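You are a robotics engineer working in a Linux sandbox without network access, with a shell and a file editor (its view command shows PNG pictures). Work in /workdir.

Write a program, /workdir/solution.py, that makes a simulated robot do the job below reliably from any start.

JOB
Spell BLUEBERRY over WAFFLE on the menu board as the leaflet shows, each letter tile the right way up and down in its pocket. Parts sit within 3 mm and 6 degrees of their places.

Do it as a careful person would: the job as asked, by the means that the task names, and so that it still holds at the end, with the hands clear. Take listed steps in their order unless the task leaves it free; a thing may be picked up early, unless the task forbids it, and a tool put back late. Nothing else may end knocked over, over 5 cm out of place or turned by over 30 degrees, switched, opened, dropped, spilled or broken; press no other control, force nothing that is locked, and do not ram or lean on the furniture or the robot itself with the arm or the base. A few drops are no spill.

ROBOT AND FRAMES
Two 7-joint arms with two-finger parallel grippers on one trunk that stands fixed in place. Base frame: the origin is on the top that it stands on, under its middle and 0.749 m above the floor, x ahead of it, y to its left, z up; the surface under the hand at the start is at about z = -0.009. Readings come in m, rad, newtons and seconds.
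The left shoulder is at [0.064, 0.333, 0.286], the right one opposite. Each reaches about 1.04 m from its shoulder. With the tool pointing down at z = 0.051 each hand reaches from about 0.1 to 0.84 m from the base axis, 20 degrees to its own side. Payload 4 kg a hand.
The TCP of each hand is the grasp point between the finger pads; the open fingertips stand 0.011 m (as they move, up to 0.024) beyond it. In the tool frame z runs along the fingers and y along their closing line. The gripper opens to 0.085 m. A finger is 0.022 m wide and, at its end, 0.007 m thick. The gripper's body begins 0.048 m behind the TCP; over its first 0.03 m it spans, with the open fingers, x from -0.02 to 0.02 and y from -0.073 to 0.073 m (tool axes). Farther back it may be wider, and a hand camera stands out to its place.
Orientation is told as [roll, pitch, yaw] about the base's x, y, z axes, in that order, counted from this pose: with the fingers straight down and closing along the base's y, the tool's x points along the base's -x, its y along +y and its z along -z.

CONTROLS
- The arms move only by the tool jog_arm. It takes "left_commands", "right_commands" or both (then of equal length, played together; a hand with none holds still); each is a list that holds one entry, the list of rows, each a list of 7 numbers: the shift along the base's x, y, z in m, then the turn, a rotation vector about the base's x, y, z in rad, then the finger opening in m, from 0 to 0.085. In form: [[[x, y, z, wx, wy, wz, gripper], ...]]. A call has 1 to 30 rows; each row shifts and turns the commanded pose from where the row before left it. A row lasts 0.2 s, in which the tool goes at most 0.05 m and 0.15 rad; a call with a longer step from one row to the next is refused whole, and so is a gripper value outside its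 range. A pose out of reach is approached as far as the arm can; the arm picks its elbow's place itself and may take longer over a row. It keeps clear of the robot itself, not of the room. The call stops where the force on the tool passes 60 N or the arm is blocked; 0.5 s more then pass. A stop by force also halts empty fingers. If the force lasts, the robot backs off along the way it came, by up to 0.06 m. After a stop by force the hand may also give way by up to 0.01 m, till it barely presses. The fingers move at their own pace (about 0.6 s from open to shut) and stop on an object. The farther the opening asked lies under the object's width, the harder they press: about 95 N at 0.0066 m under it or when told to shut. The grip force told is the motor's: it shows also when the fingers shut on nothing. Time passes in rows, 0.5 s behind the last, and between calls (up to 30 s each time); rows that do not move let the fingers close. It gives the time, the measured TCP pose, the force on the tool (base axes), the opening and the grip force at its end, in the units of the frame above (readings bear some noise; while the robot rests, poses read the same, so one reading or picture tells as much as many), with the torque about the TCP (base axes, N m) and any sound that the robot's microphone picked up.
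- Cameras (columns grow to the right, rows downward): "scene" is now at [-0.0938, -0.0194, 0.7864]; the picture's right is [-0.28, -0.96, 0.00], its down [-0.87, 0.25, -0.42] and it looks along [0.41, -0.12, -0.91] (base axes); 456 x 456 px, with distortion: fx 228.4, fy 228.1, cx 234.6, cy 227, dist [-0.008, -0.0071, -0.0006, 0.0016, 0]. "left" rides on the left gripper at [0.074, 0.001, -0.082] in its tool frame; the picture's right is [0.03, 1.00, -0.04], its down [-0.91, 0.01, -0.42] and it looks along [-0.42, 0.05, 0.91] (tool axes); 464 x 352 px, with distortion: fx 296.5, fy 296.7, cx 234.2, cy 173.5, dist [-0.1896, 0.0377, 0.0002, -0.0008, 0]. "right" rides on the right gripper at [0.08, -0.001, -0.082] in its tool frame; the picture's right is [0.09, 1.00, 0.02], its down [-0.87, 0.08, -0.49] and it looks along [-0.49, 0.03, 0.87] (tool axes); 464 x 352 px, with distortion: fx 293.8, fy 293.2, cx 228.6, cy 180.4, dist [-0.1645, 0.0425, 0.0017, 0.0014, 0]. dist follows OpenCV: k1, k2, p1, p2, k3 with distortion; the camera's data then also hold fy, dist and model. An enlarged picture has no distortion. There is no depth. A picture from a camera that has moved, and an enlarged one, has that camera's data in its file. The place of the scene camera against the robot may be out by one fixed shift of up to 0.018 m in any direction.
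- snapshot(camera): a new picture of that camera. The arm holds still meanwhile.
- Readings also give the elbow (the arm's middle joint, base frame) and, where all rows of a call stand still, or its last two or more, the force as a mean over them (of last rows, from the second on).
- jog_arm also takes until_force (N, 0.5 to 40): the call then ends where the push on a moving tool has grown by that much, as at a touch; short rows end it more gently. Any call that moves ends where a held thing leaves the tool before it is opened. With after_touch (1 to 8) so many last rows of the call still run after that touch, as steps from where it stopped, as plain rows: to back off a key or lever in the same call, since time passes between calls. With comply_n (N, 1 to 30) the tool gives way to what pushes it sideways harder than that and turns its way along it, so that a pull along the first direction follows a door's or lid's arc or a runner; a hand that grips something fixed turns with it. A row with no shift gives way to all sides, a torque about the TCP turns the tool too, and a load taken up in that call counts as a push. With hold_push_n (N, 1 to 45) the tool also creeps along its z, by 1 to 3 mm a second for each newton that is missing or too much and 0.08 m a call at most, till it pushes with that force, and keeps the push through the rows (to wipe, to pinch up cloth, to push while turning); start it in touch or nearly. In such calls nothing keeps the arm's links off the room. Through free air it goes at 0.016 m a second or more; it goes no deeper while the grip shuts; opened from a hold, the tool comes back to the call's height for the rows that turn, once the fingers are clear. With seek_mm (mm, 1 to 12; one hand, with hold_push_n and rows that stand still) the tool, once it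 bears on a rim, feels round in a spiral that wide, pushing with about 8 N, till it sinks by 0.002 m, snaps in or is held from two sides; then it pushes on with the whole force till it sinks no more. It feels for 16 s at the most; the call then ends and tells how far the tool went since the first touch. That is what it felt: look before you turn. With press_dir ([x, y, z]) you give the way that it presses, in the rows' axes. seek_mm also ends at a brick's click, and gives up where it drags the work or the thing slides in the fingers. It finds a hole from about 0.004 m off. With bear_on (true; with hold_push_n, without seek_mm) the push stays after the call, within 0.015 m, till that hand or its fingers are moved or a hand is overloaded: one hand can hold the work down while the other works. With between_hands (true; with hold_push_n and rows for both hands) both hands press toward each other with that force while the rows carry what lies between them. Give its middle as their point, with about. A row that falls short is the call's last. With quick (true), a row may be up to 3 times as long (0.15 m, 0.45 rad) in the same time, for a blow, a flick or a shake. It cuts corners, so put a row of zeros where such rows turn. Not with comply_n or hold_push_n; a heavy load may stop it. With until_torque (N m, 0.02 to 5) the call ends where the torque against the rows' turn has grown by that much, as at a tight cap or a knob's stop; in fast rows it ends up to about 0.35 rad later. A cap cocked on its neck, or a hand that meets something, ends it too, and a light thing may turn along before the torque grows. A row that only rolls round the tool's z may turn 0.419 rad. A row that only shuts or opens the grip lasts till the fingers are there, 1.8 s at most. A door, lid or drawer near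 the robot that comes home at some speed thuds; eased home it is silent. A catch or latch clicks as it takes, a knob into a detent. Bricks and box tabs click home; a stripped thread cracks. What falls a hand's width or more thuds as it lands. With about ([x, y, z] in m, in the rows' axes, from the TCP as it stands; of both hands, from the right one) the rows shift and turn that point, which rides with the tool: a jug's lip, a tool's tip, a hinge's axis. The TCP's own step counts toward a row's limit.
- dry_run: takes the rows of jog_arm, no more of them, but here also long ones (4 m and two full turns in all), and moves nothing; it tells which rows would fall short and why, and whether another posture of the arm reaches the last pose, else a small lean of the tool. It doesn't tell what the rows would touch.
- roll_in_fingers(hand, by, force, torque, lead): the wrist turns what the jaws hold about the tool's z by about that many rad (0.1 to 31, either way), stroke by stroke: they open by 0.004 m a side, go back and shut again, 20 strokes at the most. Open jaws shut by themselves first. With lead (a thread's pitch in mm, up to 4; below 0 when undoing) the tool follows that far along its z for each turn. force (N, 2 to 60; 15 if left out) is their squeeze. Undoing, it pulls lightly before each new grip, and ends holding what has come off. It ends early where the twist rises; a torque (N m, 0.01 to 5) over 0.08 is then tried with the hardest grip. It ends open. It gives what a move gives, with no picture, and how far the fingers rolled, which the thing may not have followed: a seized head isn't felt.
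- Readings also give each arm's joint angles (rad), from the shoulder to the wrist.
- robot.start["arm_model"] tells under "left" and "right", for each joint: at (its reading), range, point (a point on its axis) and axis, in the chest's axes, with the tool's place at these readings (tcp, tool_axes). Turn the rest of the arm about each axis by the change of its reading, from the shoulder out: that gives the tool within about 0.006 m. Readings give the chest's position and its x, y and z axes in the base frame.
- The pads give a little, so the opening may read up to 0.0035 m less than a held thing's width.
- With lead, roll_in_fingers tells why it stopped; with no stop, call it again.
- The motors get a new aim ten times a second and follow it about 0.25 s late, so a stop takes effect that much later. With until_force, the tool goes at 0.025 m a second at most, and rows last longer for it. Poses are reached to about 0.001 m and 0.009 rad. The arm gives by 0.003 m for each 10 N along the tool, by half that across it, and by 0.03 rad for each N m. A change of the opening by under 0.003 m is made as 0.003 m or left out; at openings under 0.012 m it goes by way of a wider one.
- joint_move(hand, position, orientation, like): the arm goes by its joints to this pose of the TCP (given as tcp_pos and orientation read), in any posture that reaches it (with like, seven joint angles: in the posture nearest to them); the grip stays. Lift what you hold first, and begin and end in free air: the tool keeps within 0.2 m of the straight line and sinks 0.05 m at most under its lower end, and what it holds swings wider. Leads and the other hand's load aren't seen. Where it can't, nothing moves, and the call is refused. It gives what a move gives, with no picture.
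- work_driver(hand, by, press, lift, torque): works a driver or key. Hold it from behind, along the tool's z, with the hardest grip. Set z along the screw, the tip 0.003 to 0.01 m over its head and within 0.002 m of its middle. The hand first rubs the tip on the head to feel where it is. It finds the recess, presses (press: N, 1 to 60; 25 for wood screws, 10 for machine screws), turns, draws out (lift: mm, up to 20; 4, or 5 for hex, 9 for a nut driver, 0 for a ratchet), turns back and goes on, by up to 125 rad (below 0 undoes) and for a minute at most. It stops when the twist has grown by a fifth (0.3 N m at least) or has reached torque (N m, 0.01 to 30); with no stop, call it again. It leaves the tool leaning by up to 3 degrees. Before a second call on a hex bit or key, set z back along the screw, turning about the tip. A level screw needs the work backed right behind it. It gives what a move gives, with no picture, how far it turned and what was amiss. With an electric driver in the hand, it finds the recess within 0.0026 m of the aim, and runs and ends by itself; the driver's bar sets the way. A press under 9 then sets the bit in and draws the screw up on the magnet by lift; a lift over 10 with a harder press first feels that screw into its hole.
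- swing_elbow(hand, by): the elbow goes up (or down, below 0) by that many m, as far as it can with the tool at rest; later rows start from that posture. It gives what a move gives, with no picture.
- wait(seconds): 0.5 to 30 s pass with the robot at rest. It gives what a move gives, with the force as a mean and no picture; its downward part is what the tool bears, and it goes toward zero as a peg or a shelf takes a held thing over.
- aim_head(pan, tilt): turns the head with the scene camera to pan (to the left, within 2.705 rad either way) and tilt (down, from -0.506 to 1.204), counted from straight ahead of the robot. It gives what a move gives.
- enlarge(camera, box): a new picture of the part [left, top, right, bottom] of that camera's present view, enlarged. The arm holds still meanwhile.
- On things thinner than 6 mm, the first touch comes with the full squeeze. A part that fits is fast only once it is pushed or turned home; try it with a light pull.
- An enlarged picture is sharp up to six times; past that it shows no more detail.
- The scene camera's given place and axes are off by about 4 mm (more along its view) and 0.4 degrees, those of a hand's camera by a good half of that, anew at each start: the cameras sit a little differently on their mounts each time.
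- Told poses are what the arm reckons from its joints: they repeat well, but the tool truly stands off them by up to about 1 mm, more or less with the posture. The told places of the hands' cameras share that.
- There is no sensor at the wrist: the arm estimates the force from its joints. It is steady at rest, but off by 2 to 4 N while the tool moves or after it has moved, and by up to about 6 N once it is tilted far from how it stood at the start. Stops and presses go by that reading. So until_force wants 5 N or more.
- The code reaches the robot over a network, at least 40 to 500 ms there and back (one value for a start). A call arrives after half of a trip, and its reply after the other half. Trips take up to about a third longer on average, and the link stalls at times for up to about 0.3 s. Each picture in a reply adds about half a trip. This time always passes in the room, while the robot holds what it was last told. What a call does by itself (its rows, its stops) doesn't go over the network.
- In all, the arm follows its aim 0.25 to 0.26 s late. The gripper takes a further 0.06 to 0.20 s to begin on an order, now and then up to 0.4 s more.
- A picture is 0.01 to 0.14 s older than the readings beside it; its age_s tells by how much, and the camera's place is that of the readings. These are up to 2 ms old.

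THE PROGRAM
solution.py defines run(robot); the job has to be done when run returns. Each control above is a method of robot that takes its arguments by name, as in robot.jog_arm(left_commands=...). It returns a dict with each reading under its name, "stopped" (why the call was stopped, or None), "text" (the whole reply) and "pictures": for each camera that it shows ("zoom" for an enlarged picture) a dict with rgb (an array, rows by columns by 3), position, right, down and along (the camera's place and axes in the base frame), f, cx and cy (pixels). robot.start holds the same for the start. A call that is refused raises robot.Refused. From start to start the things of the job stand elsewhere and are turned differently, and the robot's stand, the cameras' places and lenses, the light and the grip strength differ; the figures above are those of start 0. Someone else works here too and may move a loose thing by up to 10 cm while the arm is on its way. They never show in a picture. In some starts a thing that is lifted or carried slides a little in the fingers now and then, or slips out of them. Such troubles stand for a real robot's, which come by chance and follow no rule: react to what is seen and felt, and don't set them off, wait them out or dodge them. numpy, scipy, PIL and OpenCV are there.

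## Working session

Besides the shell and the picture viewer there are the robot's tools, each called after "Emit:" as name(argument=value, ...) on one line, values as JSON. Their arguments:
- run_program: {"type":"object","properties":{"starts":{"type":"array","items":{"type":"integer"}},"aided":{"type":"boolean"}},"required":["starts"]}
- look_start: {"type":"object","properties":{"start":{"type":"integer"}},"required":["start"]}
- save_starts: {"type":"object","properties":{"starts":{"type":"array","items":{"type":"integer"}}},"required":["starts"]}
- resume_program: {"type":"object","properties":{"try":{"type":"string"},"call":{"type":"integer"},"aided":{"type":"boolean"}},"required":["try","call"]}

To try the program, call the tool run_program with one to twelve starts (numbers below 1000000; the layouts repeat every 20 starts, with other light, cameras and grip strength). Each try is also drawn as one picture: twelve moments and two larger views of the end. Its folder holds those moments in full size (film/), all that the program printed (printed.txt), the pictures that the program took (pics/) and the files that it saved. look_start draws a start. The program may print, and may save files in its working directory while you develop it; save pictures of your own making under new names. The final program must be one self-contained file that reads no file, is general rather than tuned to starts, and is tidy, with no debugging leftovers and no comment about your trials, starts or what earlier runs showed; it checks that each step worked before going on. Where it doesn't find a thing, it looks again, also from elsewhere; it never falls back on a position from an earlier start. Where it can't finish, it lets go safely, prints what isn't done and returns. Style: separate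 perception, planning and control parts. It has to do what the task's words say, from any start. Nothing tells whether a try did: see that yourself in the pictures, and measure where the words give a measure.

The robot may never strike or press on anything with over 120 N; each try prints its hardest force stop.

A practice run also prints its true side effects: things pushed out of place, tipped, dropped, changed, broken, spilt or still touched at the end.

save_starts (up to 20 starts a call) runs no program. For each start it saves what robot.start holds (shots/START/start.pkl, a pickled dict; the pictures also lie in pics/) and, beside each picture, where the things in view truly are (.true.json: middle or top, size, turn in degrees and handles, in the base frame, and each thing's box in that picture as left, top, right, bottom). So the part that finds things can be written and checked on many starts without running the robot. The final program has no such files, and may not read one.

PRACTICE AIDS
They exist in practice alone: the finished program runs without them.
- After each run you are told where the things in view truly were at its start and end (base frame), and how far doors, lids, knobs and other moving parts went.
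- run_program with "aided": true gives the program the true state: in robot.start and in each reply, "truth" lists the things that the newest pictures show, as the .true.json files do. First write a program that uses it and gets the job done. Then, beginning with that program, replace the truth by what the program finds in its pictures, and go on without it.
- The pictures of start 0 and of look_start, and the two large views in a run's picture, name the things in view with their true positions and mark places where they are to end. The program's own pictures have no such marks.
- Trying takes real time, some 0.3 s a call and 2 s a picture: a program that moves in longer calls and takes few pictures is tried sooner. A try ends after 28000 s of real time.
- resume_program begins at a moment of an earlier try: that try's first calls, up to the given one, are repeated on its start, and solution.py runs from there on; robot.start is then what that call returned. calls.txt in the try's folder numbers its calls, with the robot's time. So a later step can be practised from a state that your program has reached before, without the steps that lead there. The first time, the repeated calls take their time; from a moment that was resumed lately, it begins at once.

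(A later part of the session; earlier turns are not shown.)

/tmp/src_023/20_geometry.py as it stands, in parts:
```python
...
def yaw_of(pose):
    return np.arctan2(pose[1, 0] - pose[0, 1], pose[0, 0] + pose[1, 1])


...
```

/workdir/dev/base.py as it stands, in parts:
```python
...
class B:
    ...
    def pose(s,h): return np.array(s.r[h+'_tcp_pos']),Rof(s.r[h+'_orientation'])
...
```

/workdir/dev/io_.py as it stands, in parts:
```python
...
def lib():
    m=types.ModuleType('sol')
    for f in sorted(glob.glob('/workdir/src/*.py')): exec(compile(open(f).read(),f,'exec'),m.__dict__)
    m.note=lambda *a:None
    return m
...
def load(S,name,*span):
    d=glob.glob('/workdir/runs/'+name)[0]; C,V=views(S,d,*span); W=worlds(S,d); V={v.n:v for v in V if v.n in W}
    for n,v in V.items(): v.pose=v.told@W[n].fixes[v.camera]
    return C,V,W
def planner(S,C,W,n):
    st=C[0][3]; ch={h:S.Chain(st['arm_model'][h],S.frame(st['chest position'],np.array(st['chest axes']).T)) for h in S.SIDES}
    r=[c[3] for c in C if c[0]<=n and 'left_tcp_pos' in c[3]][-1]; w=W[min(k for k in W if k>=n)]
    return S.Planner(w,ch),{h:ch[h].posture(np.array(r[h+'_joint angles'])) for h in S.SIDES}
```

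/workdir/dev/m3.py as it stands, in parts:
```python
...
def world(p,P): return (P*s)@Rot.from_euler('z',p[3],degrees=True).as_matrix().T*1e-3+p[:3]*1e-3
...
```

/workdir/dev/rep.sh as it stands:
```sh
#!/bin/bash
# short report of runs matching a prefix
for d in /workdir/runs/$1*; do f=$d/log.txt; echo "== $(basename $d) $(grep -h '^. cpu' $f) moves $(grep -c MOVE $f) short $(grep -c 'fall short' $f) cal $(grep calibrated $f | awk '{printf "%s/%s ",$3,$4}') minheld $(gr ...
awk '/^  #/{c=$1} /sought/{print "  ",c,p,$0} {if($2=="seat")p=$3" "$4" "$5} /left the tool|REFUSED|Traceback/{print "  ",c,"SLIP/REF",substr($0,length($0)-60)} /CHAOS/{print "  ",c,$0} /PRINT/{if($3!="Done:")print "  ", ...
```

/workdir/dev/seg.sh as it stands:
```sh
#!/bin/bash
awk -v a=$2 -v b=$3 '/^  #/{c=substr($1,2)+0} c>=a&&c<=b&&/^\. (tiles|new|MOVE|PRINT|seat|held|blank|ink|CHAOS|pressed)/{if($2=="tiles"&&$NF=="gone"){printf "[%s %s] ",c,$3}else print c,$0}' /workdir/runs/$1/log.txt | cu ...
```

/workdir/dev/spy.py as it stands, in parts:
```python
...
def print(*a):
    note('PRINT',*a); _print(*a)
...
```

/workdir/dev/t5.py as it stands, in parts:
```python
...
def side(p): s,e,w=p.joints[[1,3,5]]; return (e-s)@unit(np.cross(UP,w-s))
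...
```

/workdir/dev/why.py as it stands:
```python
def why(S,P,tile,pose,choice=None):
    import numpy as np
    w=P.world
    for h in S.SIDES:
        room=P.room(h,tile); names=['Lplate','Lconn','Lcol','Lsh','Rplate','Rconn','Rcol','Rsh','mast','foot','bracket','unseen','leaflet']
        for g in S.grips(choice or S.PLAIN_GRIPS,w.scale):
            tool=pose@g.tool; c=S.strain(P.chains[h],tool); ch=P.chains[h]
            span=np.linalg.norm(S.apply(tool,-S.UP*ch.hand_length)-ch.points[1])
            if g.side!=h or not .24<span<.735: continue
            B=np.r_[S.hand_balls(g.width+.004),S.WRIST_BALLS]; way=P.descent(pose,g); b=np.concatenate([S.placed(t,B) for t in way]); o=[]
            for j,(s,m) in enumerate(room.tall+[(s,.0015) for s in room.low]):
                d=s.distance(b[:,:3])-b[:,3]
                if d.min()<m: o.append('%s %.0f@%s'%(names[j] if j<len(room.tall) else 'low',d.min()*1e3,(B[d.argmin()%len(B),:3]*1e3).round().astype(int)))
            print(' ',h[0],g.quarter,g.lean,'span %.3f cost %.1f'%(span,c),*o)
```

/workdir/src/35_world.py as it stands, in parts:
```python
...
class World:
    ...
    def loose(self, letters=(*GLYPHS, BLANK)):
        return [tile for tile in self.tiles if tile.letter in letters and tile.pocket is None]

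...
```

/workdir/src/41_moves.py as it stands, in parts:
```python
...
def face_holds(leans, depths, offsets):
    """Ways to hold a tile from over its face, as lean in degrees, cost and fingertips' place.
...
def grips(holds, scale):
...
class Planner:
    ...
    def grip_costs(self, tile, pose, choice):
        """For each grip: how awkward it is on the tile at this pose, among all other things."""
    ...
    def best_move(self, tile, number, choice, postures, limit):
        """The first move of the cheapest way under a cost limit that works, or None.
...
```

Emit:
run_program(starts=[182,202,170,171,172,173,174,175,176,177,178,179])

```text
start 182: the program ran to its end; ended at 1011 s after 501 calls; force stops 0; side effects: none; picture: runs/026_start182/film.png
truly, at the start (base frame, m): menu board middle [0.204, 0.531, 0.001], turned -84.0 degrees; letter b tile middle [0.197, 0.766, -0.001], turned 58.0 degrees; letter l tile middle [0.289, 0.267, -0.001], turned 110.0 degrees; letter u tile middle [0.24, 0.843, -0.001], turned -129.0 degrees; letter e tile middle [0.075, 0.809, -0.001], turned 103.0 degrees; letter b tile middle [0.214, 0.192, -0.001], turned 108.0 degrees; letter e tile middle [-0.016, 0.66, -0.001], turned -166.0 degrees; letter r tile middle [0.356, 0.031, -0.001], turned -6.0 degrees; letter r tile middle [-0.019, 0.84, -0.001], turned -93.0 degrees; letter y tile middle [0.034, 0.17, -0.001], turned 149.0 degrees; letter w tile middle [0.372, 0.195, -0.001], turned 16.0 degrees; letter a tile middle [-0.007, 0.57, -0.001], turned 121.0 degrees; letter f tile middle [0.115, 0.245, -0.001], turned 166.0 degrees; letter f tile middle [0.275, 0.765, -0.001], turned -124.0 degrees; letter l tile middle [0.198, 0.087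, -0.001], turned -121.0 degrees; letter e tile middle [0.378, 0.766, -0.001], turned -47.0 degrees
truly, at the end (base frame, m): menu board middle [0.204, 0.531, 0.001], turned -84.0 degrees; letter l tile middle [0.161, 0.47, 0.014], turned -84.0 degrees; letter u tile middle [0.214, 0.608, 0.014], turned -84.0 degrees; letter e tile middle [0.164, 0.432, 0.014], turned -84.0 degrees; letter b tile middle [0.222, 0.533, 0.014], turned -84.0 degrees; letter e tile middle [0.218, 0.571, 0.014], turned -84.0 degrees; letter r tile middle [0.23, 0.458, 0.014], turned -84.0 degrees; letter r tile middle [0.233, 0.421, 0.014], turned -84.0 degrees; letter y tile middle [0.008, 0.25, -0.001], turned 147.0 degrees; letter w tile middle [0.145, 0.62, 0.014], turned -84.0 degrees; letter a tile middle [0.149, 0.582, 0.014], turned -84.0 degrees; letter f tile middle [0.157, 0.507, 0.014], turned -84.0 degrees; letter l tile middle [0.21, 0.646, 0.014], turned -84.0 degrees; letter e tile middle [0.225, 0.495, 0.014], turned -84.0 degrees; letter t tile middle [0.182, 0.905, -0.001], turned -30.0 degrees
Setback: the Y does not show where it was.
Setback: the fingers have no room beside the Y.
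No Y can be had.
No Y can be had.
No Y can be had.
Not done: the Y of BLUEBERRY, pocket 9.

start 202: the program ran to its end; ended at 888 s after 476 calls; force stops 0; side effects: none; picture: runs/026_start202/film.png
truly, at the start (base frame, m): menu board middle [0.204, 0.531, 0.001], turned -84.0 degrees; letter b tile middle [0.197, 0.766, -0.001], turned 58.0 degrees; letter l tile middle [0.289, 0.267, -0.001], turned 110.0 degrees; letter u tile middle [0.24, 0.843, -0.001], turned -129.0 degrees; letter e tile middle [0.075, 0.809, -0.001], turned 103.0 degrees; letter b tile middle [0.214, 0.192, -0.001], turned 108.0 degrees; letter e tile middle [-0.016, 0.66, -0.001], turned -166.0 degrees; letter r tile middle [0.356, 0.031, -0.001], turned -6.0 degrees; letter r tile middle [-0.019, 0.84, -0.001], turned -93.0 degrees; letter y tile middle [0.034, 0.17, -0.001], turned 149.0 degrees; letter w tile middle [0.372, 0.195, -0.001], turned 16.0 degrees; letter a tile middle [-0.007, 0.57, -0.001], turned 121.0 degrees; letter f tile middle [0.115, 0.245, -0.001], turned 166.0 degrees; letter f tile middle [0.275, 0.765, -0.001], turned -124.0 degrees; letter l tile middle [0.198, 0.087, -0.001], turned -121.0 degrees; letter e tile middle [0.378, 0.766, -0.001], turned -47.0 degrees
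truly, at the end (base frame, m): menu board middle [0.204, 0.531, 0.001], turned -84.0 degrees; letter b tile middle [0.206, 0.683, 0.014], turned -84.0 degrees; letter l tile middle [0.161, 0.47, 0.014], turned -84.0 degrees; letter u tile middle [0.214, 0.608, 0.014], turned -84.0 degrees; letter e tile middle [0.164, 0.433, 0.014], turned -84.0 degrees; letter b tile middle [0.221, 0.533, 0.014], turned -84.0 degrees; letter e tile middle [0.226, 0.496, 0.014], turned -84.0 degrees; letter r tile middle [0.23, 0.458, 0.014], turned -84.0 degrees; letter r tile middle [0.234, 0.42, 0.014], turned -84.0 degrees; letter y tile middle [0.237, 0.383, 0.014], turned -84.0 degrees; letter w tile middle [0.144, 0.62, 0.014], turned -84.0 degrees; letter a tile middle [0.149, 0.582, 0.014], turned -84.0 degrees; letter f tile middle [0.156, 0.508, 0.014], turned -84.0 degrees; letter f tile middle [0.153, 0.545, 0.014], turned -84.0 degrees; letter l tile middle [0.21, 0.646, 0.014], turned -84.0 degrees; letter e tile middle [0.217, 0.57, 0.014], turned -84.0 degrees
Setback: the left hand lost its tile.
Done: the board reads BLUEBERRY over WAFFLE.

start 170: the program ran to its end; ended at 823 s after 398 calls; force stops 0; side effects: none; picture: runs/026_start170/film.png
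truly, at the start (base frame, m): menu board middle [0.348, -0.055, 0.004], turned -94.0 degrees; letter b tile middle [0.399, 0.24, 0.002], turned 12.0 degrees; letter l tile middle [0.268, 0.265, 0.002], turned -82.0 degrees; letter u tile middle [0.22, 0.225, 0.002], turned 48.0 degrees; letter e tile middle [0.22, -0.433, 0.002], turned 62.0 degrees; letter b tile middle [0.409, -0.469, 0.002], turned -149.0 degrees; letter e tile middle [0.322, -0.387, 0.002], turned -117.0 degrees; letter r tile middle [0.378, -0.279, 0.002], turned -94.0 degrees; letter r tile middle [0.298, 0.329, 0.002], turned 85.0 degrees; letter y tile middle [0.198, 0.323, 0.002], turned 180.0 degrees; letter w tile middle [0.133, -0.253, 0.002], turned -103.0 degrees; letter a tile middle [0.308, 0.382, 0.002], turned -175.0 degrees; letter f tile middle [0.343, 0.19, 0.002], turned 120.0 degrees; letter f tile middle [0.45, 0.171, 0.002], turned 72.0 degrees; letter l tile middle [0.511, -0.438, 0.002], turned -14.0 degrees; letter e tile middle [0.47, -0.332, 0.002], turned 71.0 degrees
truly, at the end (base frame, m): menu board middle [0.348, -0.055, 0.004], turned -94.0 degrees; letter b tile middle [0.366, -0.056, 0.017], turned -94.0 degrees; letter l tile middle [0.294, -0.109, 0.017], turned -94.0 degrees; letter u tile middle [0.371, 0.021, 0.017], turned -93.0 degrees; letter e tile middle [0.292, -0.147, 0.017], turned -93.0 degrees; letter b tile middle [0.375, 0.097, 0.017], turned -94.0 degrees; letter e tile middle [0.364, -0.094, 0.017], turned -93.0 degrees; letter r tile middle [0.361, -0.132, 0.017], turned -94.0 degrees; letter r tile middle [0.359, -0.171, 0.017], turned -94.0 degrees; letter y tile middle [0.356, -0.209, 0.017], turned -94.0 degrees; letter w tile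 middle [0.304, 0.044, 0.017], turned -94.0 degrees; letter a tile middle [0.301, 0.005, 0.017], turned -94.0 degrees; letter f tile middle [0.298, -0.032, 0.017], turned -94.0 degrees; letter f tile middle [0.296, -0.071, 0.017], turned -94.0 degrees; letter l tile middle [0.373, 0.059, 0.017], turned -94.0 degrees; letter e tile middle [0.368, -0.017, 0.017], turned -94.0 degrees
Done: the board reads BLUEBERRY over WAFFLE.

start 171: the program ran to its end; ended at 684 s after 352 calls; force stops 0; side effects: none; picture: runs/026_start171/film.png
truly, at the start (base frame, m): menu board middle [0.351, -0.077, 0.007], turned -91.0 degrees; letter b tile middle [0.284, 0.258, 0.005], turned -135.0 degrees; letter l tile middle [0.207, -0.263, 0.005], turned 96.0 degrees; letter u tile middle [0.364, -0.332, 0.005], turned -120.0 degrees; letter e tile middle [0.29, -0.374, 0.005], turned 123.0 degrees; letter b tile middle [0.46, -0.408, 0.005], turned 146.0 degrees; letter e tile middle [0.322, 0.158, 0.005], turned 123.0 degrees; letter r tile middle [0.257, -0.459, 0.005], turned 180.0 degrees; letter r tile middle [0.126, 0.208, 0.005], turned -62.0 degrees; letter y tile middle [0.269, 0.197, 0.005], turned -19.0 degrees; letter w tile middle [0.506, -0.524, 0.005], turned -138.0 degrees; letter a tile middle [0.416, -0.367, 0.005], turned 167.0 degrees; letter f tile middle [0.198, 0.216, 0.005], turned 6.0 degrees; letter f tile middle [0.276, 0.388, 0.005], turned -94.0 degrees; letter l tile middle [0.108, 0.104, 0.005], turned -139.0 degrees; letter e tile middle [0.501, 0.167, 0.005], turned -53.0 degrees
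truly, at the end (base frame, m): menu board middle [0.351, -0.077, 0.007], turned -91.0 degrees; letter b tile middle [0.369, -0.078, 0.02], turned -91.0 degrees; letter l tile middle [0.299, -0.134, 0.02], turned -91.0 degrees; letter u tile middle [0.37, -0.001, 0.02], turned -91.0 degrees; letter e tile middle [0.298, -0.172, 0.02], turned -91.0 degrees; letter b tile middle [0.371, 0.076, 0.02], turned -91.0 degrees; letter e tile middle [0.369, -0.039, 0.02], turned -91.0 degrees; letter r tile middle [0.367, -0.193, 0.02], turned -91.0 degrees; letter r tile middle [0.368, -0.154, 0.02], turned -91.0 degrees; letter y tile middle [0.366, -0.231, 0.02], turned -91.0 degrees; letter w tile middle [0.301, 0.019, 0.02], turned -91.0 degrees; letter a tile middle [0.301, -0.019, 0.02], turned -91.0 degrees; letter f tile middle [0.3, -0.058, 0.02], turned -91.0 degrees; letter f tile middle [0.299, -0.096, 0.02], turned -91.0 degrees; letter l tile middle [0.371, 0.038, 0.02], turned -91.0 degrees; letter e tile middle [0.368, -0.116, 0.02], turned -91.0 degrees
Done: the board reads BLUEBERRY over WAFFLE.

start 172: the program ran to its end; ended at 799 s after 421 calls; force stops 0; side effects: none; picture: runs/026_start172/film.png
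truly, at the start (base frame, m): menu board middle [0.297, -0.083, 0.002], turned -76.0 degrees; letter b tile middle [0.541, -0.439, 0.0], turned 170.0 degrees; letter l tile middle [0.313, 0.267, 0.0], turned 96.0 degrees; letter u tile middle [0.574, -0.305, 0.0], turned -46.0 degrees; letter e tile middle [0.506, 0.237, 0.0], turned -101.0 degrees; letter b tile middle [0.277, 0.342, 0.0], turned -142.0 degrees; letter e tile middle [0.321, -0.505, 0.0], turned -160.0 degrees; letter r tile middle [0.28, 0.144, 0.0], turned -91.0 degrees; letter r tile middle [0.251, -0.487, 0.0], turned -55.0 degrees; letter y tile middle [0.385, -0.43, 0.0], turned 3.0 degrees; letter w tile middle [0.363, 0.214, 0.0], turned 95.0 degrees; letter a tile middle [0.203, 0.339, 0.0], turned 62.0 degrees; letter f tile middle [0.099, 0.082, 0.0], turned -137.0 degrees; letter f tile middle [0.395, -0.368, 0.0], turned 22.0 degrees; letter l tile middle [0.151, -0.345, 0.0], turned -92.0 degrees; letter e tile middle [0.123, 0.251, 0.0], turned 5.0 degrees
truly, at the end (base frame, m): menu board middle [0.297, -0.083, 0.002], turned -76.0 degrees; letter b tile middle [0.277, 0.067, 0.014], turned -76.0 degrees; letter l tile middle [0.287, 0.03, 0.014], turned -76.0 degrees; letter u tile middle [0.296, -0.006, 0.014], turned -76.0 degrees; letter e tile middle [0.305, -0.043, 0.014], turned -76.0 degrees; letter b tile middle [0.314, -0.079, 0.014], turned -76.0 degrees; letter e tile middle [0.324, -0.115, 0.014], turned -75.0 degrees; letter r tile middle [0.333, -0.151, 0.014], turned -76.0 degrees; letter r tile middle [0.342, -0.188, 0.014], turned -76.0 degrees; letter y tile middle [0.351, -0.224, 0.014], turned -75.0 degrees; letter w tile middle [0.226, -0.005, 0.014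], turned -76.0 degrees; letter a tile middle [0.234, -0.041, 0.014], turned -76.0 degrees; letter f tile middle [0.244, -0.078, 0.014], turned -76.0 degrees; letter f tile middle [0.254, -0.113, 0.014], turned -76.0 degrees; letter l tile middle [0.263, -0.15, 0.014], turned -75.0 degrees; letter e tile middle [0.273, -0.187, 0.014], turned -76.0 degrees
Done: the board reads BLUEBERRY over WAFFLE.

start 173: the program ran to its end; ended at 874 s after 416 calls; force stops 0; side effects: none; picture: runs/026_start173/film.png
truly, at the start (base frame, m): menu board middle [0.372, -0.103, 0.01], turned -94.0 degrees; letter l tile middle [0.383, -0.321, 0.008], turned 81.0 degrees; letter u tile middle [0.344, 0.218, 0.008], turned 149.0 degrees; letter e tile middle [0.088, -0.238, 0.008], turned -15.0 degrees; letter b tile middle [0.492, 0.232, 0.008], turned 96.0 degrees; letter e tile middle [0.312, -0.506, 0.008], turned 130.0 degrees; letter r tile middle [0.402, 0.125, 0.008], turned -72.0 degrees; letter r tile middle [0.263, 0.267, 0.008], turned -48.0 degrees; letter y tile middle [0.302, 0.133, 0.008], turned 45.0 degrees; letter w tile middle [0.224, 0.199, 0.008], turned -114.0 degrees; letter a tile middle [0.489, 0.159, 0.008], turned -73.0 degrees; letter f tile middle [0.298, -0.395, 0.008], turned -95.0 degrees; letter f tile middle [0.522, -0.421, 0.008], turned 144.0 degrees; letter l tile middle [0.418, 0.357, 0.008], turned -94.0 degrees; letter e tile middle [0.392, -0.45, 0.008], turned -15.0 degrees; nozzle seal middle [0.415, -0.674, 0.003], turned -116.0 degrees
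truly, at the end (base frame, m): menu board middle [0.372, -0.103, 0.01], turned -94.0 degrees; letter b tile middle [0.389, -0.104, 0.022], turned -94.0 degrees; letter l tile middle [0.396, 0.008, 0.022], turned -94.0 degrees; letter u tile middle [0.394, -0.029, 0.022], turned -94.0 degrees; letter e tile middle [0.317, -0.192, 0.022], turned -94.0 degrees; letter b tile middle [0.398, 0.045, 0.022], turned -94.0 degrees; letter e tile middle [0.387, -0.141, 0.022], turned -94.0 degrees; letter r tile middle [0.385, -0.178, 0.022], turned -94.0 degrees; letter r tile middle [0.382, -0.215, 0.022], turned -94.0 degrees; letter y tile middle [0.38, -0.252, 0.022], turned -94.0 degrees; letter w tile middle [0.328, -0.006, 0.022], turned -94.0 degrees; letter a tile middle [0.326, -0.043, 0.022], turned -94.0 degrees; letter f tile middle [0.324, -0.081, 0.022], turned -94.0 degrees; letter f tile middle [0.322, -0.118, 0.022], turned -94.0 degrees; letter l tile middle [0.319, -0.155, 0.022], turned -94.0 degrees; letter e tile middle [0.391, -0.067, 0.022], turned -94.0 degrees
Setback: the fingers did not close on the L.
Done: the board reads BLUEBERRY over WAFFLE.

start 174: the program ran to its end; ended at 1051 s after 466 calls; force stops 0; side effects: none; picture: runs/026_start174/film.png
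truly, at the start (base frame, m): menu board middle [0.311, 0.337, 0.004], turned -86.0 degrees; letter b tile middle [0.243, 0.633, 0.002], turned 79.0 degrees; letter l tile middle [0.102, 0.599, 0.002], turned -149.0 degrees; letter u tile middle [0.481, 0.038, 0.002], turned -160.0 degrees; letter e tile middle [0.323, 0.829, 0.002], turned -140.0 degrees; letter b tile middle [0.311, 0.618, 0.002], turned 133.0 degrees; letter e tile middle [0.083, 0.224, 0.002], turned -146.0 degrees; letter r tile middle [0.294, 0.692, 0.002], turned 18.0 degrees; letter r tile middle [0.464, -0.045, 0.002], turned 123.0 degrees; letter y tile middle [0.453, 0.619, 0.002], turned -13.0 degrees; letter w tile middle [0.258, -0.059, 0.002], turned -11.0 degrees; letter a tile middle [0.117, 0.49, 0.002], turned -29.0 degrees; letter f tile middle [0.288, 0.0, 0.002], turned -99.0 degrees; letter f tile middle [0.063, 0.111, 0.002], turned -101.0 degrees; letter l tile middle [0.383, 0.64, 0.002], turned 134.0 degrees; letter e tile middle [0.38, 0.084, 0.002], turned -47.0 degrees
truly, at the end (base frame, m): menu board middle [0.311, 0.337, 0.004], turned -86.0 degrees; letter b tile middle [0.329, 0.338, 0.017], turned -87.0 degrees; letter l tile middle [0.262, 0.275, 0.017], turned -86.0 degrees; letter u tile middle [0.324, 0.417, 0.017], turned -86.0 degrees; letter e tile middle [0.331, 0.299, 0.017], turned -86.0 degrees; letter b tile middle [0.319, 0.496, 0.017], turned -86.0 degrees; letter e tile middle [0.265, 0.236, 0.017], turned -86.0 degrees; letter r tile middle [0.336, 0.22, 0.017], turned -87.0 degrees; letter r tile middle [0.334, 0.26, 0.017], turned -86.0 degrees; letter y tile middle [0.339, 0.181, 0.017], turned -86.0 degrees; letter w tile middle [0.251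, 0.432, 0.017], turned -86.0 degrees; letter a tile middle [0.254, 0.393, 0.017], turned -86.0 degrees; letter f tile middle [0.26, 0.314, 0.017], turned -86.0 degrees; letter f tile middle [0.257, 0.354, 0.017], turned -86.0 degrees; letter l tile middle [0.321, 0.457, 0.017], turned -86.0 degrees; letter e tile middle [0.326, 0.378, 0.017], turned -86.0 degrees
Setback: the E does not show where it was.
Done: the board reads BLUEBERRY over WAFFLE.

start 175: the program ran to its end; ended at 1172 s after 484 calls; force stops 0; side effects: none; picture: runs/026_start175/film.png
truly, at the start (base frame, m): menu board middle [0.293, 0.231, 0.006], turned -87.0 degrees; letter b tile middle [0.243, 0.521, 0.004], turned -9.0 degrees; letter l tile middle [0.16, -0.154, 0.004], turned 156.0 degrees; letter e tile middle [0.011, 0.439, 0.004], turned -166.0 degrees; letter b tile middle [0.38, -0.193, 0.004], turned 76.0 degrees; letter e tile middle [0.23, 0.599, 0.004], turned 127.0 degrees; letter r tile middle [0.393, -0.107, 0.004], turned 19.0 degrees; letter y tile middle [0.303, -0.162, 0.004], turned 171.0 degrees; letter w tile middle [0.339, 0.567, 0.004], turned -173.0 degrees; letter a tile middle [0.337, 0.487, 0.004], turned 122.0 degrees; letter f tile middle [0.195, -0.027, 0.004], turned 60.0 degrees; letter l tile middle [0.519, -0.002, 0.004], turned 25.0 degrees; letter e tile middle [0.432, -0.037, 0.004], turned -160.0 degrees; letter p tile middle [0.301, -0.045, 0.004], turned -105.0 degrees; letter k tile middle [0.249, -0.107, 0.004], turned -19.0 degrees; leaflet middle [0.543, 0.272, 0.129], turned -89.0 degrees
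truly, at the end (base frame, m): menu board middle [0.293, 0.231, 0.006], turned -87.0 degrees; letter b tile middle [0.312, 0.231, 0.021], turned -87.0 degrees; letter l tile middle [0.305, 0.357, 0.021], turned -87.0 degrees; letter u tile middle [0.307, 0.315, 0.021], turned -87.0 degrees; letter e tile middle [0.242, 0.123, 0.021], turned -87.0 degrees; letter b tile middle [0.304, 0.4, 0.021], turned -87.0 degrees; letter e tile middle [0.314, 0.19, 0.021], turned -87.0 degrees; letter r tile middle [0.317, 0.147, 0.021], turned -87.0 degrees; letter r tile middle [0.319, 0.105, 0.021], turned -87.0 degrees; letter y tile middle [0.321, 0.064, 0.021], turned -87.0 degrees; letter w tile middle [0.231, 0.333, 0.021], turned -87.0 degrees; letter a tile middle [0.233, 0.291, 0.021], turned -87.0 degrees; letter f tile middle [0.236, 0.249, 0.021], turned -87.0 degrees; letter f tile middle [0.238, 0.207, 0.021], turned -87.0 degrees; letter l tile middle [0.24, 0.165, 0.021], turned -87.0 degrees; letter e tile middle [0.31, 0.274, 0.021], turned -87.0 degrees
Done: the board reads BLUEBERRY over WAFFLE.

start 176: the program ran to its end; ended at 958 s after 425 calls; force stops 0; side effects: none; picture: runs/026_start176/film.png
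truly, at the start (base frame, m): menu board middle [0.328, -0.041, 0.01], turned -93.0 degrees; letter b tile middle [0.491, -0.469, 0.008], turned 136.0 degrees; letter u tile middle [0.437, 0.195, 0.008], turned 53.0 degrees; letter e tile middle [0.205, 0.254, 0.008], turned -110.0 degrees; letter b tile middle [0.298, -0.433, 0.008], turned 159.0 degrees; letter e tile middle [0.362, -0.396, 0.008], turned -45.0 degrees; letter r tile middle [0.351, 0.212, 0.008], turned -146.0 degrees; letter r tile middle [0.508, -0.371, 0.008], turned -108.0 degrees; letter y tile middle [0.38, -0.32, 0.008], turned -23.0 degrees; letter w tile middle [0.203, 0.42, 0.008], turned 149.0 degrees; letter a tile middle [0.438, 0.26, 0.008], turned -91.0 degrees; letter f tile middle [0.113, -0.19, 0.008], turned 177.0 degrees; letter f tile middle [0.327, 0.294, 0.008], turned 60.0 degrees; letter l tile middle [0.141, 0.272, 0.008], turned 1.0 degrees; letter e tile middle [0.121, 0.198, 0.008], turned 140.0 degrees; leaflet middle [0.567, -0.081, 0.135], turned -94.0 degrees
truly, at the end (base frame, m): menu board middle [0.328, -0.041, 0.01], turned -93.0 degrees; letter b tile middle [0.354, 0.123, 0.024], turned -93.0 degrees; letter l tile middle [0.27, -0.101, 0.024], turned -93.0 degrees; letter u tile middle [0.35, 0.04, 0.024], turned -93.0 degrees; letter e tile middle [0.345, -0.083, 0.024], turned -93.0 degrees; letter b tile middle [0.347, -0.043, 0.024], turned -93.0 degrees; letter e tile middle [0.349, -0.002, 0.024], turned -93.0 degrees; letter r tile middle [0.343, -0.125, 0.024], turned -93.0 degrees; letter r tile middle [0.34, -0.166, 0.024], turned -93.0 degrees; letter y tile middle [0.338, -0.207, 0.024], turned -93.0 degrees; letter w tile middle [0.278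, 0.064, 0.024], turned -93.0 degrees; letter a tile middle [0.275, 0.023, 0.024], turned -93.0 degrees; letter f tile middle [0.274, -0.018, 0.024], turned -93.0 degrees; letter f tile middle [0.272, -0.059, 0.024], turned -93.0 degrees; letter l tile middle [0.353, 0.081, 0.024], turned -93.0 degrees; letter e tile middle [0.267, -0.142, 0.024], turned -93.0 degrees
Done: the board reads BLUEBERRY over WAFFLE.

start 177: the program ran to its end; ended at 936 s after 409 calls; force stops 0; side effects: none; picture: runs/026_start177/film.png
truly, at the start (base frame, m): menu board middle [0.335, -0.155, 0.007], turned -93.0 degrees; letter b tile middle [0.327, 0.121, 0.004], turned 150.0 degrees; letter l tile middle [0.362, -0.446, 0.004], turned -110.0 degrees; letter u tile middle [0.296, -0.457, 0.004], turned 24.0 degrees; letter e tile middle [0.118, -0.264, 0.004], turned -85.0 degrees; letter b tile middle [0.414, -0.459, 0.004], turned 162.0 degrees; letter e tile middle [0.452, 0.119, 0.004], turned -69.0 degrees; letter r tile middle [0.367, 0.357, 0.004], turned 85.0 degrees; letter y tile middle [0.395, 0.085, 0.004], turned -167.0 degrees; letter w tile middle [0.328, 0.212, 0.004], turned 81.0 degrees; letter a tile middle [0.296, 0.373, 0.004], turned -124.0 degrees; letter f tile middle [0.307, -0.554, 0.004], turned -117.0 degrees; letter f tile middle [0.202, 0.242, 0.004], turned 173.0 degrees; letter l tile middle [0.512, -0.438, 0.004], turned 156.0 degrees; letter e tile middle [0.271, 0.103, 0.004], turned -169.0 degrees; leaflet middle [0.57, -0.169, 0.137], turned -91.0 degrees
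truly, at the end (base frame, m): menu board middle [0.335, -0.155, 0.007], turned -93.0 degrees; letter b tile middle [0.354, -0.156, 0.02], turned -94.0 degrees; letter l tile middle [0.361, -0.034, 0.02], turned -93.0 degrees; letter u tile middle [0.358, -0.075, 0.02], turned -94.0 degrees; letter e tile middle [0.276, -0.252, 0.02], turned -93.0 degrees; letter b tile middle [0.362, 0.006, 0.02], turned -93.0 degrees; letter e tile middle [0.356, -0.116, 0.02], turned -93.0 degrees; letter r tile middle [0.347, -0.277, 0.02], turned -93.0 degrees; letter r tile middle [0.349, -0.237, 0.02], turned -93.0 degrees; letter y tile middle [0.345, -0.317, 0.02], turned -93.0 degrees; letter w tile middle [0.287, -0.051, 0.02], turned -93.0 degrees; letter a tile middle [0.285, -0.092, 0.02], turned -93.0 degrees; letter f tile middle [0.281, -0.172, 0.02], turned -93.0 degrees; letter f tile middle [0.283, -0.131, 0.02], turned -93.0 degrees; letter l tile middle [0.278, -0.212, 0.02], turned -94.0 degrees; letter e tile middle [0.352, -0.196, 0.02], turned -93.0 degrees
Done: the board reads BLUEBERRY over WAFFLE.

start 178: the program ran to its end; ended at 1100 s after 519 calls; force stops 0; side effects: none; picture: runs/026_start178/film.png
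truly, at the start (base frame, m): menu board middle [0.275, -0.15, 0.002], turned -91.0 degrees; letter b tile middle [0.302, -0.551, 0.0], turned -45.0 degrees; letter l tile middle [0.122, -0.013, 0.0], turned 105.0 degrees; letter u tile middle [0.496, -0.49, 0.0], turned 55.0 degrees; letter e tile middle [0.217, 0.118, 0.0], turned 47.0 degrees; letter b tile middle [0.359, -0.395, 0.0], turned 158.0 degrees; letter e tile middle [0.092, 0.235, 0.0], turned -168.0 degrees; letter r tile middle [0.366, 0.092, 0.0], turned 34.0 degrees; letter r tile middle [0.069, -0.563, 0.0], turned -26.0 degrees; letter y tile middle [0.423, -0.39, 0.0], turned 153.0 degrees; letter w tile middle [0.371, 0.163, 0.0], turned -107.0 degrees; letter f tile middle [0.273, 0.302, 0.0], turned 14.0 degrees; letter f tile middle [0.243, 0.166, 0.0], turned -123.0 degrees; letter l tile middle [0.33, -0.478, 0.0], turned -180.0 degrees; letter e tile middle [0.302, 0.091, 0.0], turned -175.0 degrees; leaflet middle [0.527, -0.11, 0.119], turned -89.0 degrees
truly, at the end (base frame, m): menu board middle [0.275, -0.15, 0.002], turned -91.0 degrees; letter b tile middle [0.296, 0.006, 0.015], turned -91.0 degrees; letter l tile middle [0.222, -0.208, 0.015], turned -91.0 degrees; letter u tile middle [0.294, -0.072, 0.015], turned -91.0 degrees; letter e tile middle [0.292, -0.189, 0.015], turned -91.0 degrees; letter b tile middle [0.292, -0.15, 0.015], turned -91.0 degrees; letter e tile middle [0.221, -0.247, 0.015], turned -91.0 degrees; letter r tile middle [0.291, -0.228, 0.015], turned -91.0 degrees; letter r tile middle [0.291, -0.268, 0.015], turned -91.0 degrees; letter y tile middle [0.29, -0.306, 0.015], turned -91.0 degrees; letter w tile middle [0.224, -0.051, 0.015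], turned -91.0 degrees; letter a tile middle [0.224, -0.09, 0.015], turned -92.0 degrees; letter f tile middle [0.223, -0.129, 0.015], turned -92.0 degrees; letter f tile middle [0.222, -0.168, 0.015], turned -91.0 degrees; letter l tile middle [0.295, -0.033, 0.015], turned -91.0 degrees; letter e tile middle [0.294, -0.111, 0.015], turned -91.0 degrees
Done: the board reads BLUEBERRY over WAFFLE.

start 179: the program ran to its end; ended at 1145 s after 550 calls; force stops 0; side effects: none; picture: runs/026_start179/film.png
truly, at the start (base frame, m): menu board middle [0.223, -0.165, 0.01], turned -84.0 degrees; letter b tile middle [0.332, 0.083, 0.008], turned 44.0 degrees; letter l tile middle [0.263, -0.555, 0.008], turned 107.0 degrees; letter u tile middle [0.123, 0.052, 0.008], turned -59.0 degrees; letter e tile middle [0.392, -0.562, 0.008], turned 35.0 degrees; letter b tile middle [0.441, 0.141, 0.008], turned 1.0 degrees; letter e tile middle [0.38, 0.222, 0.008], turned -137.0 degrees; letter r tile middle [0.172, 0.168, 0.008], turned 92.0 degrees; letter r tile middle [0.332, -0.494, 0.008], turned 94.0 degrees; letter y tile middle [0.411, -0.473, 0.008], turned -156.0 degrees; letter w tile middle [0.518, -0.557, 0.008], turned -102.0 degrees; letter a tile middle [0.252, 0.135, 0.008], turned 120.0 degrees; letter f tile middle [0.219, 0.25, 0.008], turned 100.0 degrees; letter l tile middle [0.385, 0.162, 0.008], turned 80.0 degrees; letter e tile middle [0.354, -0.366, 0.008], turned -157.0 degrees; leaflet middle [0.503, -0.168, 0.129], turned -91.0 degrees
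truly, at the end (base frame, m): menu board middle [0.223, -0.165, 0.01], turned -84.0 degrees; letter b tile middle [0.239, -0.164, 0.022], turned -84.0 degrees; letter l tile middle [0.179, -0.226, 0.022], turned -84.0 degrees; letter u tile middle [0.232, -0.09, 0.022], turned -84.0 degrees; letter e tile middle [0.244, -0.2, 0.022], turned -84.0 degrees; letter b tile middle [0.224, -0.017, 0.022], turned -84.0 degrees; letter e tile middle [0.236, -0.127, 0.022], turned -84.0 degrees; letter r tile middle [0.248, -0.237, 0.022], turned -84.0 degrees; letter r tile middle [0.252, -0.274, 0.022], turned -84.0 degrees; letter y tile middle [0.256, -0.31, 0.022], turned -84.0 degrees; letter w tile middle [0.164, -0.079, 0.022], turned -84.0 degrees; letter a tile middle [0.168, -0.116, 0.022], turned -84.0 degrees; letter f tile middle [0.172, -0.152, 0.022], turned -84.0 degrees; letter f tile middle [0.175, -0.189, 0.022], turned -84.0 degrees; letter l tile middle [0.228, -0.053, 0.022], turned -84.0 degrees; letter e tile middle [0.184, -0.263, 0.022], turned -83.0 degrees
Setback: the R does not show where it was.
Done: the board reads BLUEBERRY over WAFFLE.
```

```bash
cd /workdir && dev/rep.sh 026 | grep -v sought | cut -c1-150; grep -n 'MOVE.* Y ' runs/026_start182/log.txt; cat > /tmp/w3.py <<'E'
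import sys; sys.path.insert(0,'/workdir/dev')
from io_ import *
from why import why
S=lib(); C,V,W=load(S,'026_start182',0,0)
P,po=planner(S,C,W,max(W)); w=P.world; t=w.loose('Y')[0]; print(t.pose[:3,3],np.degrees(S.yaw_of(t.pose)),P.chains['left'].foot)
why(S,P,t,t.pose,S.face_holds((0,12,24,35,45,-12,-24,-35,-45),(7,),(0,)))
E
python3 /tmp/w3.py | cut -c1-200
```

```text
== 026_start170 . cpu 120 moves 17 short 0 cal 142/0.17 170/0.413  minheld 0.876 pressed 0.0 -0.1 3.0 2.6 
== 026_start171 . cpu 117 moves 15 short 0 cal 131/0.213 157/0.407  minheld 0.913 pressed -0.7 -0.3 -0.3 -0.6 2.7 2.2 
== 026_start172 . cpu 130 moves 18 short 0 cal 130/0.294 149/0.462  minheld 0.801 pressed -0.9 -0.2 2.1 0.1 
== 026_start173 . cpu 111 moves 18 short 0 cal 141/0.265 158/0.381  minheld 0 pressed -0.1 -1.7 1.5 
   #117 . tiles TL gone L
   #117 . PRINT Setback: the fingers did not close on the L.
== 026_start174 . cpu 121 moves 20 short 0 cal 156/0.278 166/0.413  minheld 0.884 pressed -1.0 -0.9 2.7 0.1 0.5 3.9 -0.3 3.9 
   #416 . tiles  gone E
   #417 . PRINT Setback: the E does not show where it was.
== 026_start175 . cpu 141 moves 20 short 0 cal 148/0.303 162/0.453  minheld 0.888 pressed -1.2 
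== 026_start176 . cpu 186 moves 19 short 0 cal 140/0.204 153/0.368  minheld 0.852 pressed 
== 026_start177 . cpu 139 moves 16 short 0 cal 145/0.273 177/0.452  minheld 0.757 pressed 4.0 -0.1 2.5 2.2 2.6 
== 026_start178 . cpu 138 moves 21 short 0 cal 129/0.297 151/0.489  minheld 0.872 pressed 2.2 2.3 2.8 1.9 2.8 2.1 2.0 -0.4 2.8 0.2 
== 026_start179 . cpu 139 moves 23 short 0 cal 161/0.167 178/0.29  minheld 0.887 pressed -0.4 -0.1 0.4 2.8 -0.4 2.3 2.2 2.4 2.2 
   #224 . tiles FAR gone R
   #225 . PRINT Setback: the R does not show where it was.
== 026_start182 . cpu 183 moves 21 short 0 cal 138/0.421 169/0.455  minheld 0.865 pressed -0.8 3.1 3.4 
   #279 . tiles  gone Y
   #280 . PRINT Setback: the Y does not show where it was.
   #291 . PRINT Setback: the fingers have no room beside the Y.
   #311 . PRINT No Y can be had.
   #328 . PRINT No Y can be had.
   #345 . PRINT No Y can be had.
   #501 . PRINT Not done: the Y of BLUEBERRY pocket 9.
== 026_start202 . cpu 131 moves 22 short 0 cal 126/0.292 143/0.361  minheld 0.875 pressed -0.2 2.9 
   #370 SLIP/REF g left the tool; the commanded pose is now the measured one']
   #372 . PRINT Setback: the left hand lost its tile.
737:. MOVE None Y right 0 0 0 3.02 [0.0338 0.169 0.00753] [0.072 0.105 0.00753]
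760:. MOVE None Y right 3 -24 4.21 11.9 [0.00794 0.25 0.00753] [0.072 0.105 0.00753]
[0.0081 0.2503 0.0075] 147.48205981368173 [0.0599 0.33   0.    ]
  l 0 45 span 0.249 cost inf Lconn -9@[  0 -37 -33] Lcol 1@[  0 -37 -33]
  l 0 -45 span 0.254 cost inf Lcol 0@[  0 -37 -33]
  l 1 35 span 0.284 cost 5.5
  l 1 45 span 0.330 cost 4.7
  l 2 45 span 0.254 cost inf Lcol 0@[  0  37 -33]
  l 2 -45 span 0.249 cost inf Lconn -9@[  0  37 -33] Lcol 1@[  0  37 -33] unseen -14@[ 78   0 -82]
  l 3 -35 span 0.284 cost 0.8
  l 3 -45 span 0.330 cost 0.0 unseen -9@[ 78   0 -82]
  r 0 0 span 0.588 cost 0.0 Lplate 1@[-11 -29  22] Lconn -17@[  0 -43 -60] Lcol -25@[  0 -52 -85] Lsh -30@[   0    0 -220]
  r 0 12 span 0.631 cost 0.0 Lplate 1@[-11 -29  22] Lconn -20@[  0 -43 -60] Lcol -20@[  0 -52 -85] Lsh -19@[  50  -30 -158]
  r 0 24 span 0.675 cost 0.1 Lplate 2@[-11 -29  22] Lconn -18@[  0 -43 -60] Lcol -9@[  0 -52 -85] Lsh -17@[  50  -30 -158]
  r 0 35 span 0.715 cost inf Lplate 3@[-11 -29  22] Lconn -13@[  0 -43 -60] Lcol -1@[  0 -37 -33] Lsh 2@[  50  -30 -158]
  r 0 -12 span 0.549 cost 0.0 Lplate 5@[ -4 -29  22] Lconn -10@[  0 -43 -60] Lcol -21@[  0 -52 -85] Lsh -19@[   0    0 -220]
  r 0 -24 span 0.517 cost 0.0 Lplate 6@[  4 -29  22] Lconn -1@[  0 -37 -33] Lcol -10@[  0 -52 -85] Lsh 7@[   0    0 -190]
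  r 0 -35 span 0.495 cost 0.0 Lplate 5@[  7 -29  22] Lconn 4@[  0 -37 -33] Lcol -2@[  0 -37 -33]
  r 0 -45 span 0.483 cost 0.0 Lplate 5@[ 11 -29  22] Lconn 8@[  0 -37 -33] Lcol 0@[  0 -37 -33]
  r 1 0 span 0.588 cost 0.0 Lplate 14@[ 11 -17  23] Lconn -32@[ 78   0 -82] Lcol -53@[ 78   0 -82] Lsh -30@[   0    0 -220]
  r 1 12 span 0.537 cost 0.0 Lplate 13@[ 11 -17  23] Lconn -11@[ 78   0 -82] Lcol -31@[ 78   0 -82] Lsh -7@[  50    0 -158]
  r 1 24 span 0.490 cost 0.0 Lplate 15@[ 11 -17  23] Lconn 12@[ 78   0 -82] Lcol -7@[ 78   0 -82]
  r 1 35 span 0.455 cost 0.0 Lplate 17@[ 11 -17  23] Lcol 16@[ 78   0 -82]
  r 1 45 span 0.432 cost 0.9 Lplate 19@[  7 -17  23]
  r 1 -12 span 0.642 cost 0.0 Lplate 16@[ 11 -17  23] Lconn -42@[ 78   0 -82] Lcol -69@[ 78   0 -82] Lsh -97@[   0    0 -310]
  r 1 -24 span 0.695 cost 0.8 Lplate 19@[  7 -21  14] Lconn -34@[ 78   0 -82] Lcol -97@[   0    0 -220] Lsh -113@[   0    0 -250]
  r 2 0 span 0.588 cost 0.0 Lplate 1@[11 29 22] Lconn -17@[  0  43 -60] Lcol -25@[  0  52 -85] Lsh -30@[   0    0 -220]
  r 2 12 span 0.549 cost 0.0 Lplate 5@[ 4 29 22] Lconn -10@[  0  43 -60] Lcol -21@[  0  52 -85] Lsh -19@[  50   30 -158]
  r 2 24 span 0.517 cost 0.0 Lplate 6@[-4 29 22] Lconn -1@[  0  37 -33] Lcol -10@[  0  52 -85] Lsh -17@[  50   30 -158]
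  r 2 35 span 0.495 cost 0.0 Lplate 5@[-7 29 22] Lconn 4@[  0  37 -33] Lcol -2@[  0  37 -33] Lsh 1@[  50   30 -158]
  r 2 45 span 0.483 cost 0.0 Lplate 5@[-11  29  22] Lconn 8@[  0  37 -33] Lcol 0@[  0  37 -33]
  r 2 -12 span 0.631 cost 0.0 Lplate 1@[11 29 22] Lconn -20@[  0  43 -60] Lcol -20@[  0  52 -85] Lsh -18@[   0    0 -220]
  r 2 -24 span 0.675 cost 0.1 Lplate 2@[11 29 22] Lconn -18@[  0  43 -60] Lcol -9@[  0  52 -85] Lsh 8@[   0    0 -190]
  r 2 -35 span 0.715 cost inf Lplate 3@[11 29 22] Lconn -13@[  0  43 -60] Lcol -1@[  0  37 -33]
  r 3 0 span 0.588 cost 0.0 Lplate 14@[-11  17  23] Lconn 10@[  0   0 -90] Lcol -3@[   0    0 -160] Lsh -30@[   0    0 -220]
  r 3 12 span 0.642 cost 0.0 Lplate 16@[-11  17  23] Lconn -10@[  0   0 -90] Lcol -58@[   0    0 -280] Lsh -97@[   0    0 -310]
  r 3 24 span 0.695 cost 0.8 Lplate 19@[-7 21 14] Lconn -29@[  0   0 -90] Lcol -97@[   0    0 -220] Lsh -113@[   0    0 -250]
  r 3 -12 span 0.537 cost 0.0 Lplate 13@[-11  17  23] Lsh 15@[   0    0 -190]
  r 3 -24 span 0.490 cost 0.0 Lplate 15@[-11  17  23]
  r 3 -35 span 0.455 cost 0.0 Lplate 17@[-11  17  23]
  r 3 -45 span 0.432 cost 0.8 Lplate 19@[-7 17 23] unseen -9@[ 78   0 -82]
```

```bash
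cd /workdir && cat > /tmp/w4.py <<'E'
import sys; sys.path.insert(0,'/workdir/dev')
from io_ import *
from why import why
S=lib(); C,V,W=load(S,'026_start182',0,0)
for n in (281,292,311,max(W)):
    P,po=planner(S,C,W,n); w=P.world
    if not w.loose('Y'): continue
    t=w.loose('Y')[0]; print('==',n,[(x.letter,x.pose[:2,3].round(3).tolist()) for x in w.loose()],{h:po[h].angles.round(1).tolist() for h in po})
    ch=list(S.grips(S.ALL_HOLDS,w.scale)); c=P.grip_costs(t,t.pose,ch); print(sorted({(g.side[0],g.quarter,g.lean) for g,x in zip(ch,c) if x<np.inf}))
    fb=P.first_blocked
    def f(tile,legs,postures):
        b=fb(tile,legs,postures); print('  ',b,[(p[:2,3].round(2).tolist(),g[:3]) for p,g in legs][:2]); return b
    P.first_blocked=f
    m=P.best_move(t,8,ch,po,np.inf); print(m and m.cost)
P,po=planner(S,C,W,311); t=P.world.loose('Y')[0]
why(S,P,t,t.pose,S.face_holds((45,-24,-35),(7,),(0,)))
E
python3 /tmp/w4.py | cut -c1-330 | head -50; dev/seg.sh 026_start182 274 312
```

```text
== 311 [('F', [0.116, 0.246]), ('P', [0.191, 0.261]), ('W', [0.373, 0.196]), ('K', [0.147, 0.136]), ('L', [0.289, 0.268]), ('A', [-0.007, 0.569]), ('E', [0.074, 0.809]), ('T', [0.181, 0.905]), ('F', [0.275, 0.766]), ('Y', [0.008, 0.25])] {'left': [-1.2, 0.3, 0.6, 1.3, -0.2, 1.6, 0.2], 'right': [-1.4, 0.3, 0.3, 1.3, -0.1, 1.6, 0.
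[('l', 1, 35), ('l', 1, 45), ('l', 3, -35), ('r', 1, 35), ('r', 1, 45), ('r', 3, -35), ('r', 3, -24)]
   2 [([0.01, 0.25], ('right', 1, 35)), ([0.06, 0.2], ('right', 1, 35))]
   0 [([0.01, 0.25], ('right', 1, 35)), ([0.24, 0.2], ('right', 1, 35))]
   0 [([0.01, 0.25], ('right', 1, 45)), ([0.24, 0.2], ('right', 1, 45))]
   0 [([0.01, 0.25], ('left', 3, -35)), ([0.24, 0.2], ('left', 3, -35))]
   0 [([0.01, 0.25], ('right', 3, -35)), ([0.24, 0.2], ('right', 3, -35))]
   1 [([0.01, 0.25], ('left', 1, 45)), ([0.46, 0.2], ('left', 1, 45))]
   0 [([0.01, 0.25], ('left', 1, 35)), ([0.36, 0.03], ('left', 1, 35))]
   0 [([0.01, 0.25], ('left', 1, 45)), ([0.36, 0.03], ('left', 1, 45))]
   0 [([0.01, 0.25], ('right', 3, -24)), ([0.24, 0.2], ('right', 3, -24))]
None
== 498 [('P', [0.191, 0.261]), ('K', [0.147, 0.136]), ('T', [0.181, 0.905]), ('Y', [0.008, 0.25])] {'left': [-1.8, 0.8, -0.8, 2.3, 0.3, 0.8, 2.3], 'right': [-1.4, 0.3, 0.3, 1.3, -0.1, 1.6, 0.1]}
[('l', 1, 35), ('l', 1, 45), ('l', 3, -35), ('r', 1, 35), ('r', 1, 45), ('r', 3, -35), ('r', 3, -24)]
   0 [([0.01, 0.25], ('right', 1, 45)), ([0.24, 0.2], ('right', 1, 45))]
   0 [([0.01, 0.25], ('left', 3, -35)), ([0.24, 0.2], ('left', 3, -35))]
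   2 [([0.01, 0.25], ('right', 1, 35)), ([0.06, 0.2], ('right', 1, 35))]
   0 [([0.01, 0.25], ('right', 1, 35)), ([0.24, 0.2], ('right', 1, 35))]
   1 [([0.01, 0.25], ('left', 1, 45)), ([0.46, 0.2], ('left', 1, 45))]
   0 [([0.01, 0.25], ('left', 1, 35)), ([0.36, 0.03], ('left', 1, 35))]
   0 [([0.01, 0.25], ('left', 1, 45)), ([0.36, 0.03], ('left', 1, 45))]
   0 [([0.01, 0.25], ('right', 3, -24)), ([0.24, 0.2], ('right', 3, -24))]
   0 [([0.01, 0.25], ('right', 3, -35)), ([0.24, 0.2], ('right', 3, -35))]
None
  l 0 45 span 0.249 cost inf Lconn -9@[  0 -37 -33] Lcol 2@[  0 -37 -33]
  l 1 45 span 0.330 cost 4.7
  l 2 45 span 0.254 cost inf Lcol 1@[  0  37 -33]
  l 3 -35 span 0.284 cost 0.8
  r 0 -24 span 0.516 cost 0.0 Lplate 6@[  4 -29  22] Lconn -1@[  0 -37 -33] Lcol -10@[  0 -52 -85] Lsh 7@[   0    0 -190]
  r 0 -35 span 0.494 cost 0.0 Lplate 6@[  7 -29  22] Lconn 4@[  0 -37 -33] Lcol -2@[  0 -37 -33]
  r 1 45 span 0.433 cost 0.9 Lplate 19@[  7 -17  23]
  r 1 -24 span 0.695 cost 0.8 Lplate 19@[  7 -21  14] Lconn -34@[ 78   0 -82] Lcol -97@[   0    0 -220] Lsh -113@[   0    0 -250]
  r 2 45 span 0.482 cost 0.0 Lplate 5@[-7 29 22] Lconn 8@[  0  37 -33] Lcol 1@[  0  37 -33]
  r 2 -24 span 0.675 cost 0.2 Lplate 2@[11 29 22] Lconn -18@[  0  43 -60] Lcol -9@[  0  52 -85] Lsh 8@[   0    0 -190]
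  r 2 -35 span 0.715 cost inf Lplate 3@[11 29 22] Lconn -13@[  0  43 -60] Lcol -1@[  0  37 -33]
  r 3 -24 span 0.490 cost 0.0 Lplate 15@[-11  17  23]
  r 3 -35 span 0.455 cost 0.0 Lplate 17@[-11  17  23]
279 . tiles  gone Y
[280 gone] 280 . PRINT Setback: the Y does not show where it was.
283 . new tile Y [0.00794 0.25 0.00753] 147 1.21e-06
[283 YPFLK] 283 . MOVE None Y right 3 -24 4.21 11.9 [0.00794 0.25 0.00753] [0.072 0.105 0.00753]
[290 YF] [291 gone] 291 . PRINT Setback: the fingers have no room beside the Y.
[303 PK] 304 . new tile Y [0.00765 0.25 0.00753] 147 1.48e-06
[304 YK] [305 WL] [306 A] [307 ET] [308 WRL] [309 gone] [310 gone] [311 YFPLWRK] 311 . PRINT No Y can be had.
```

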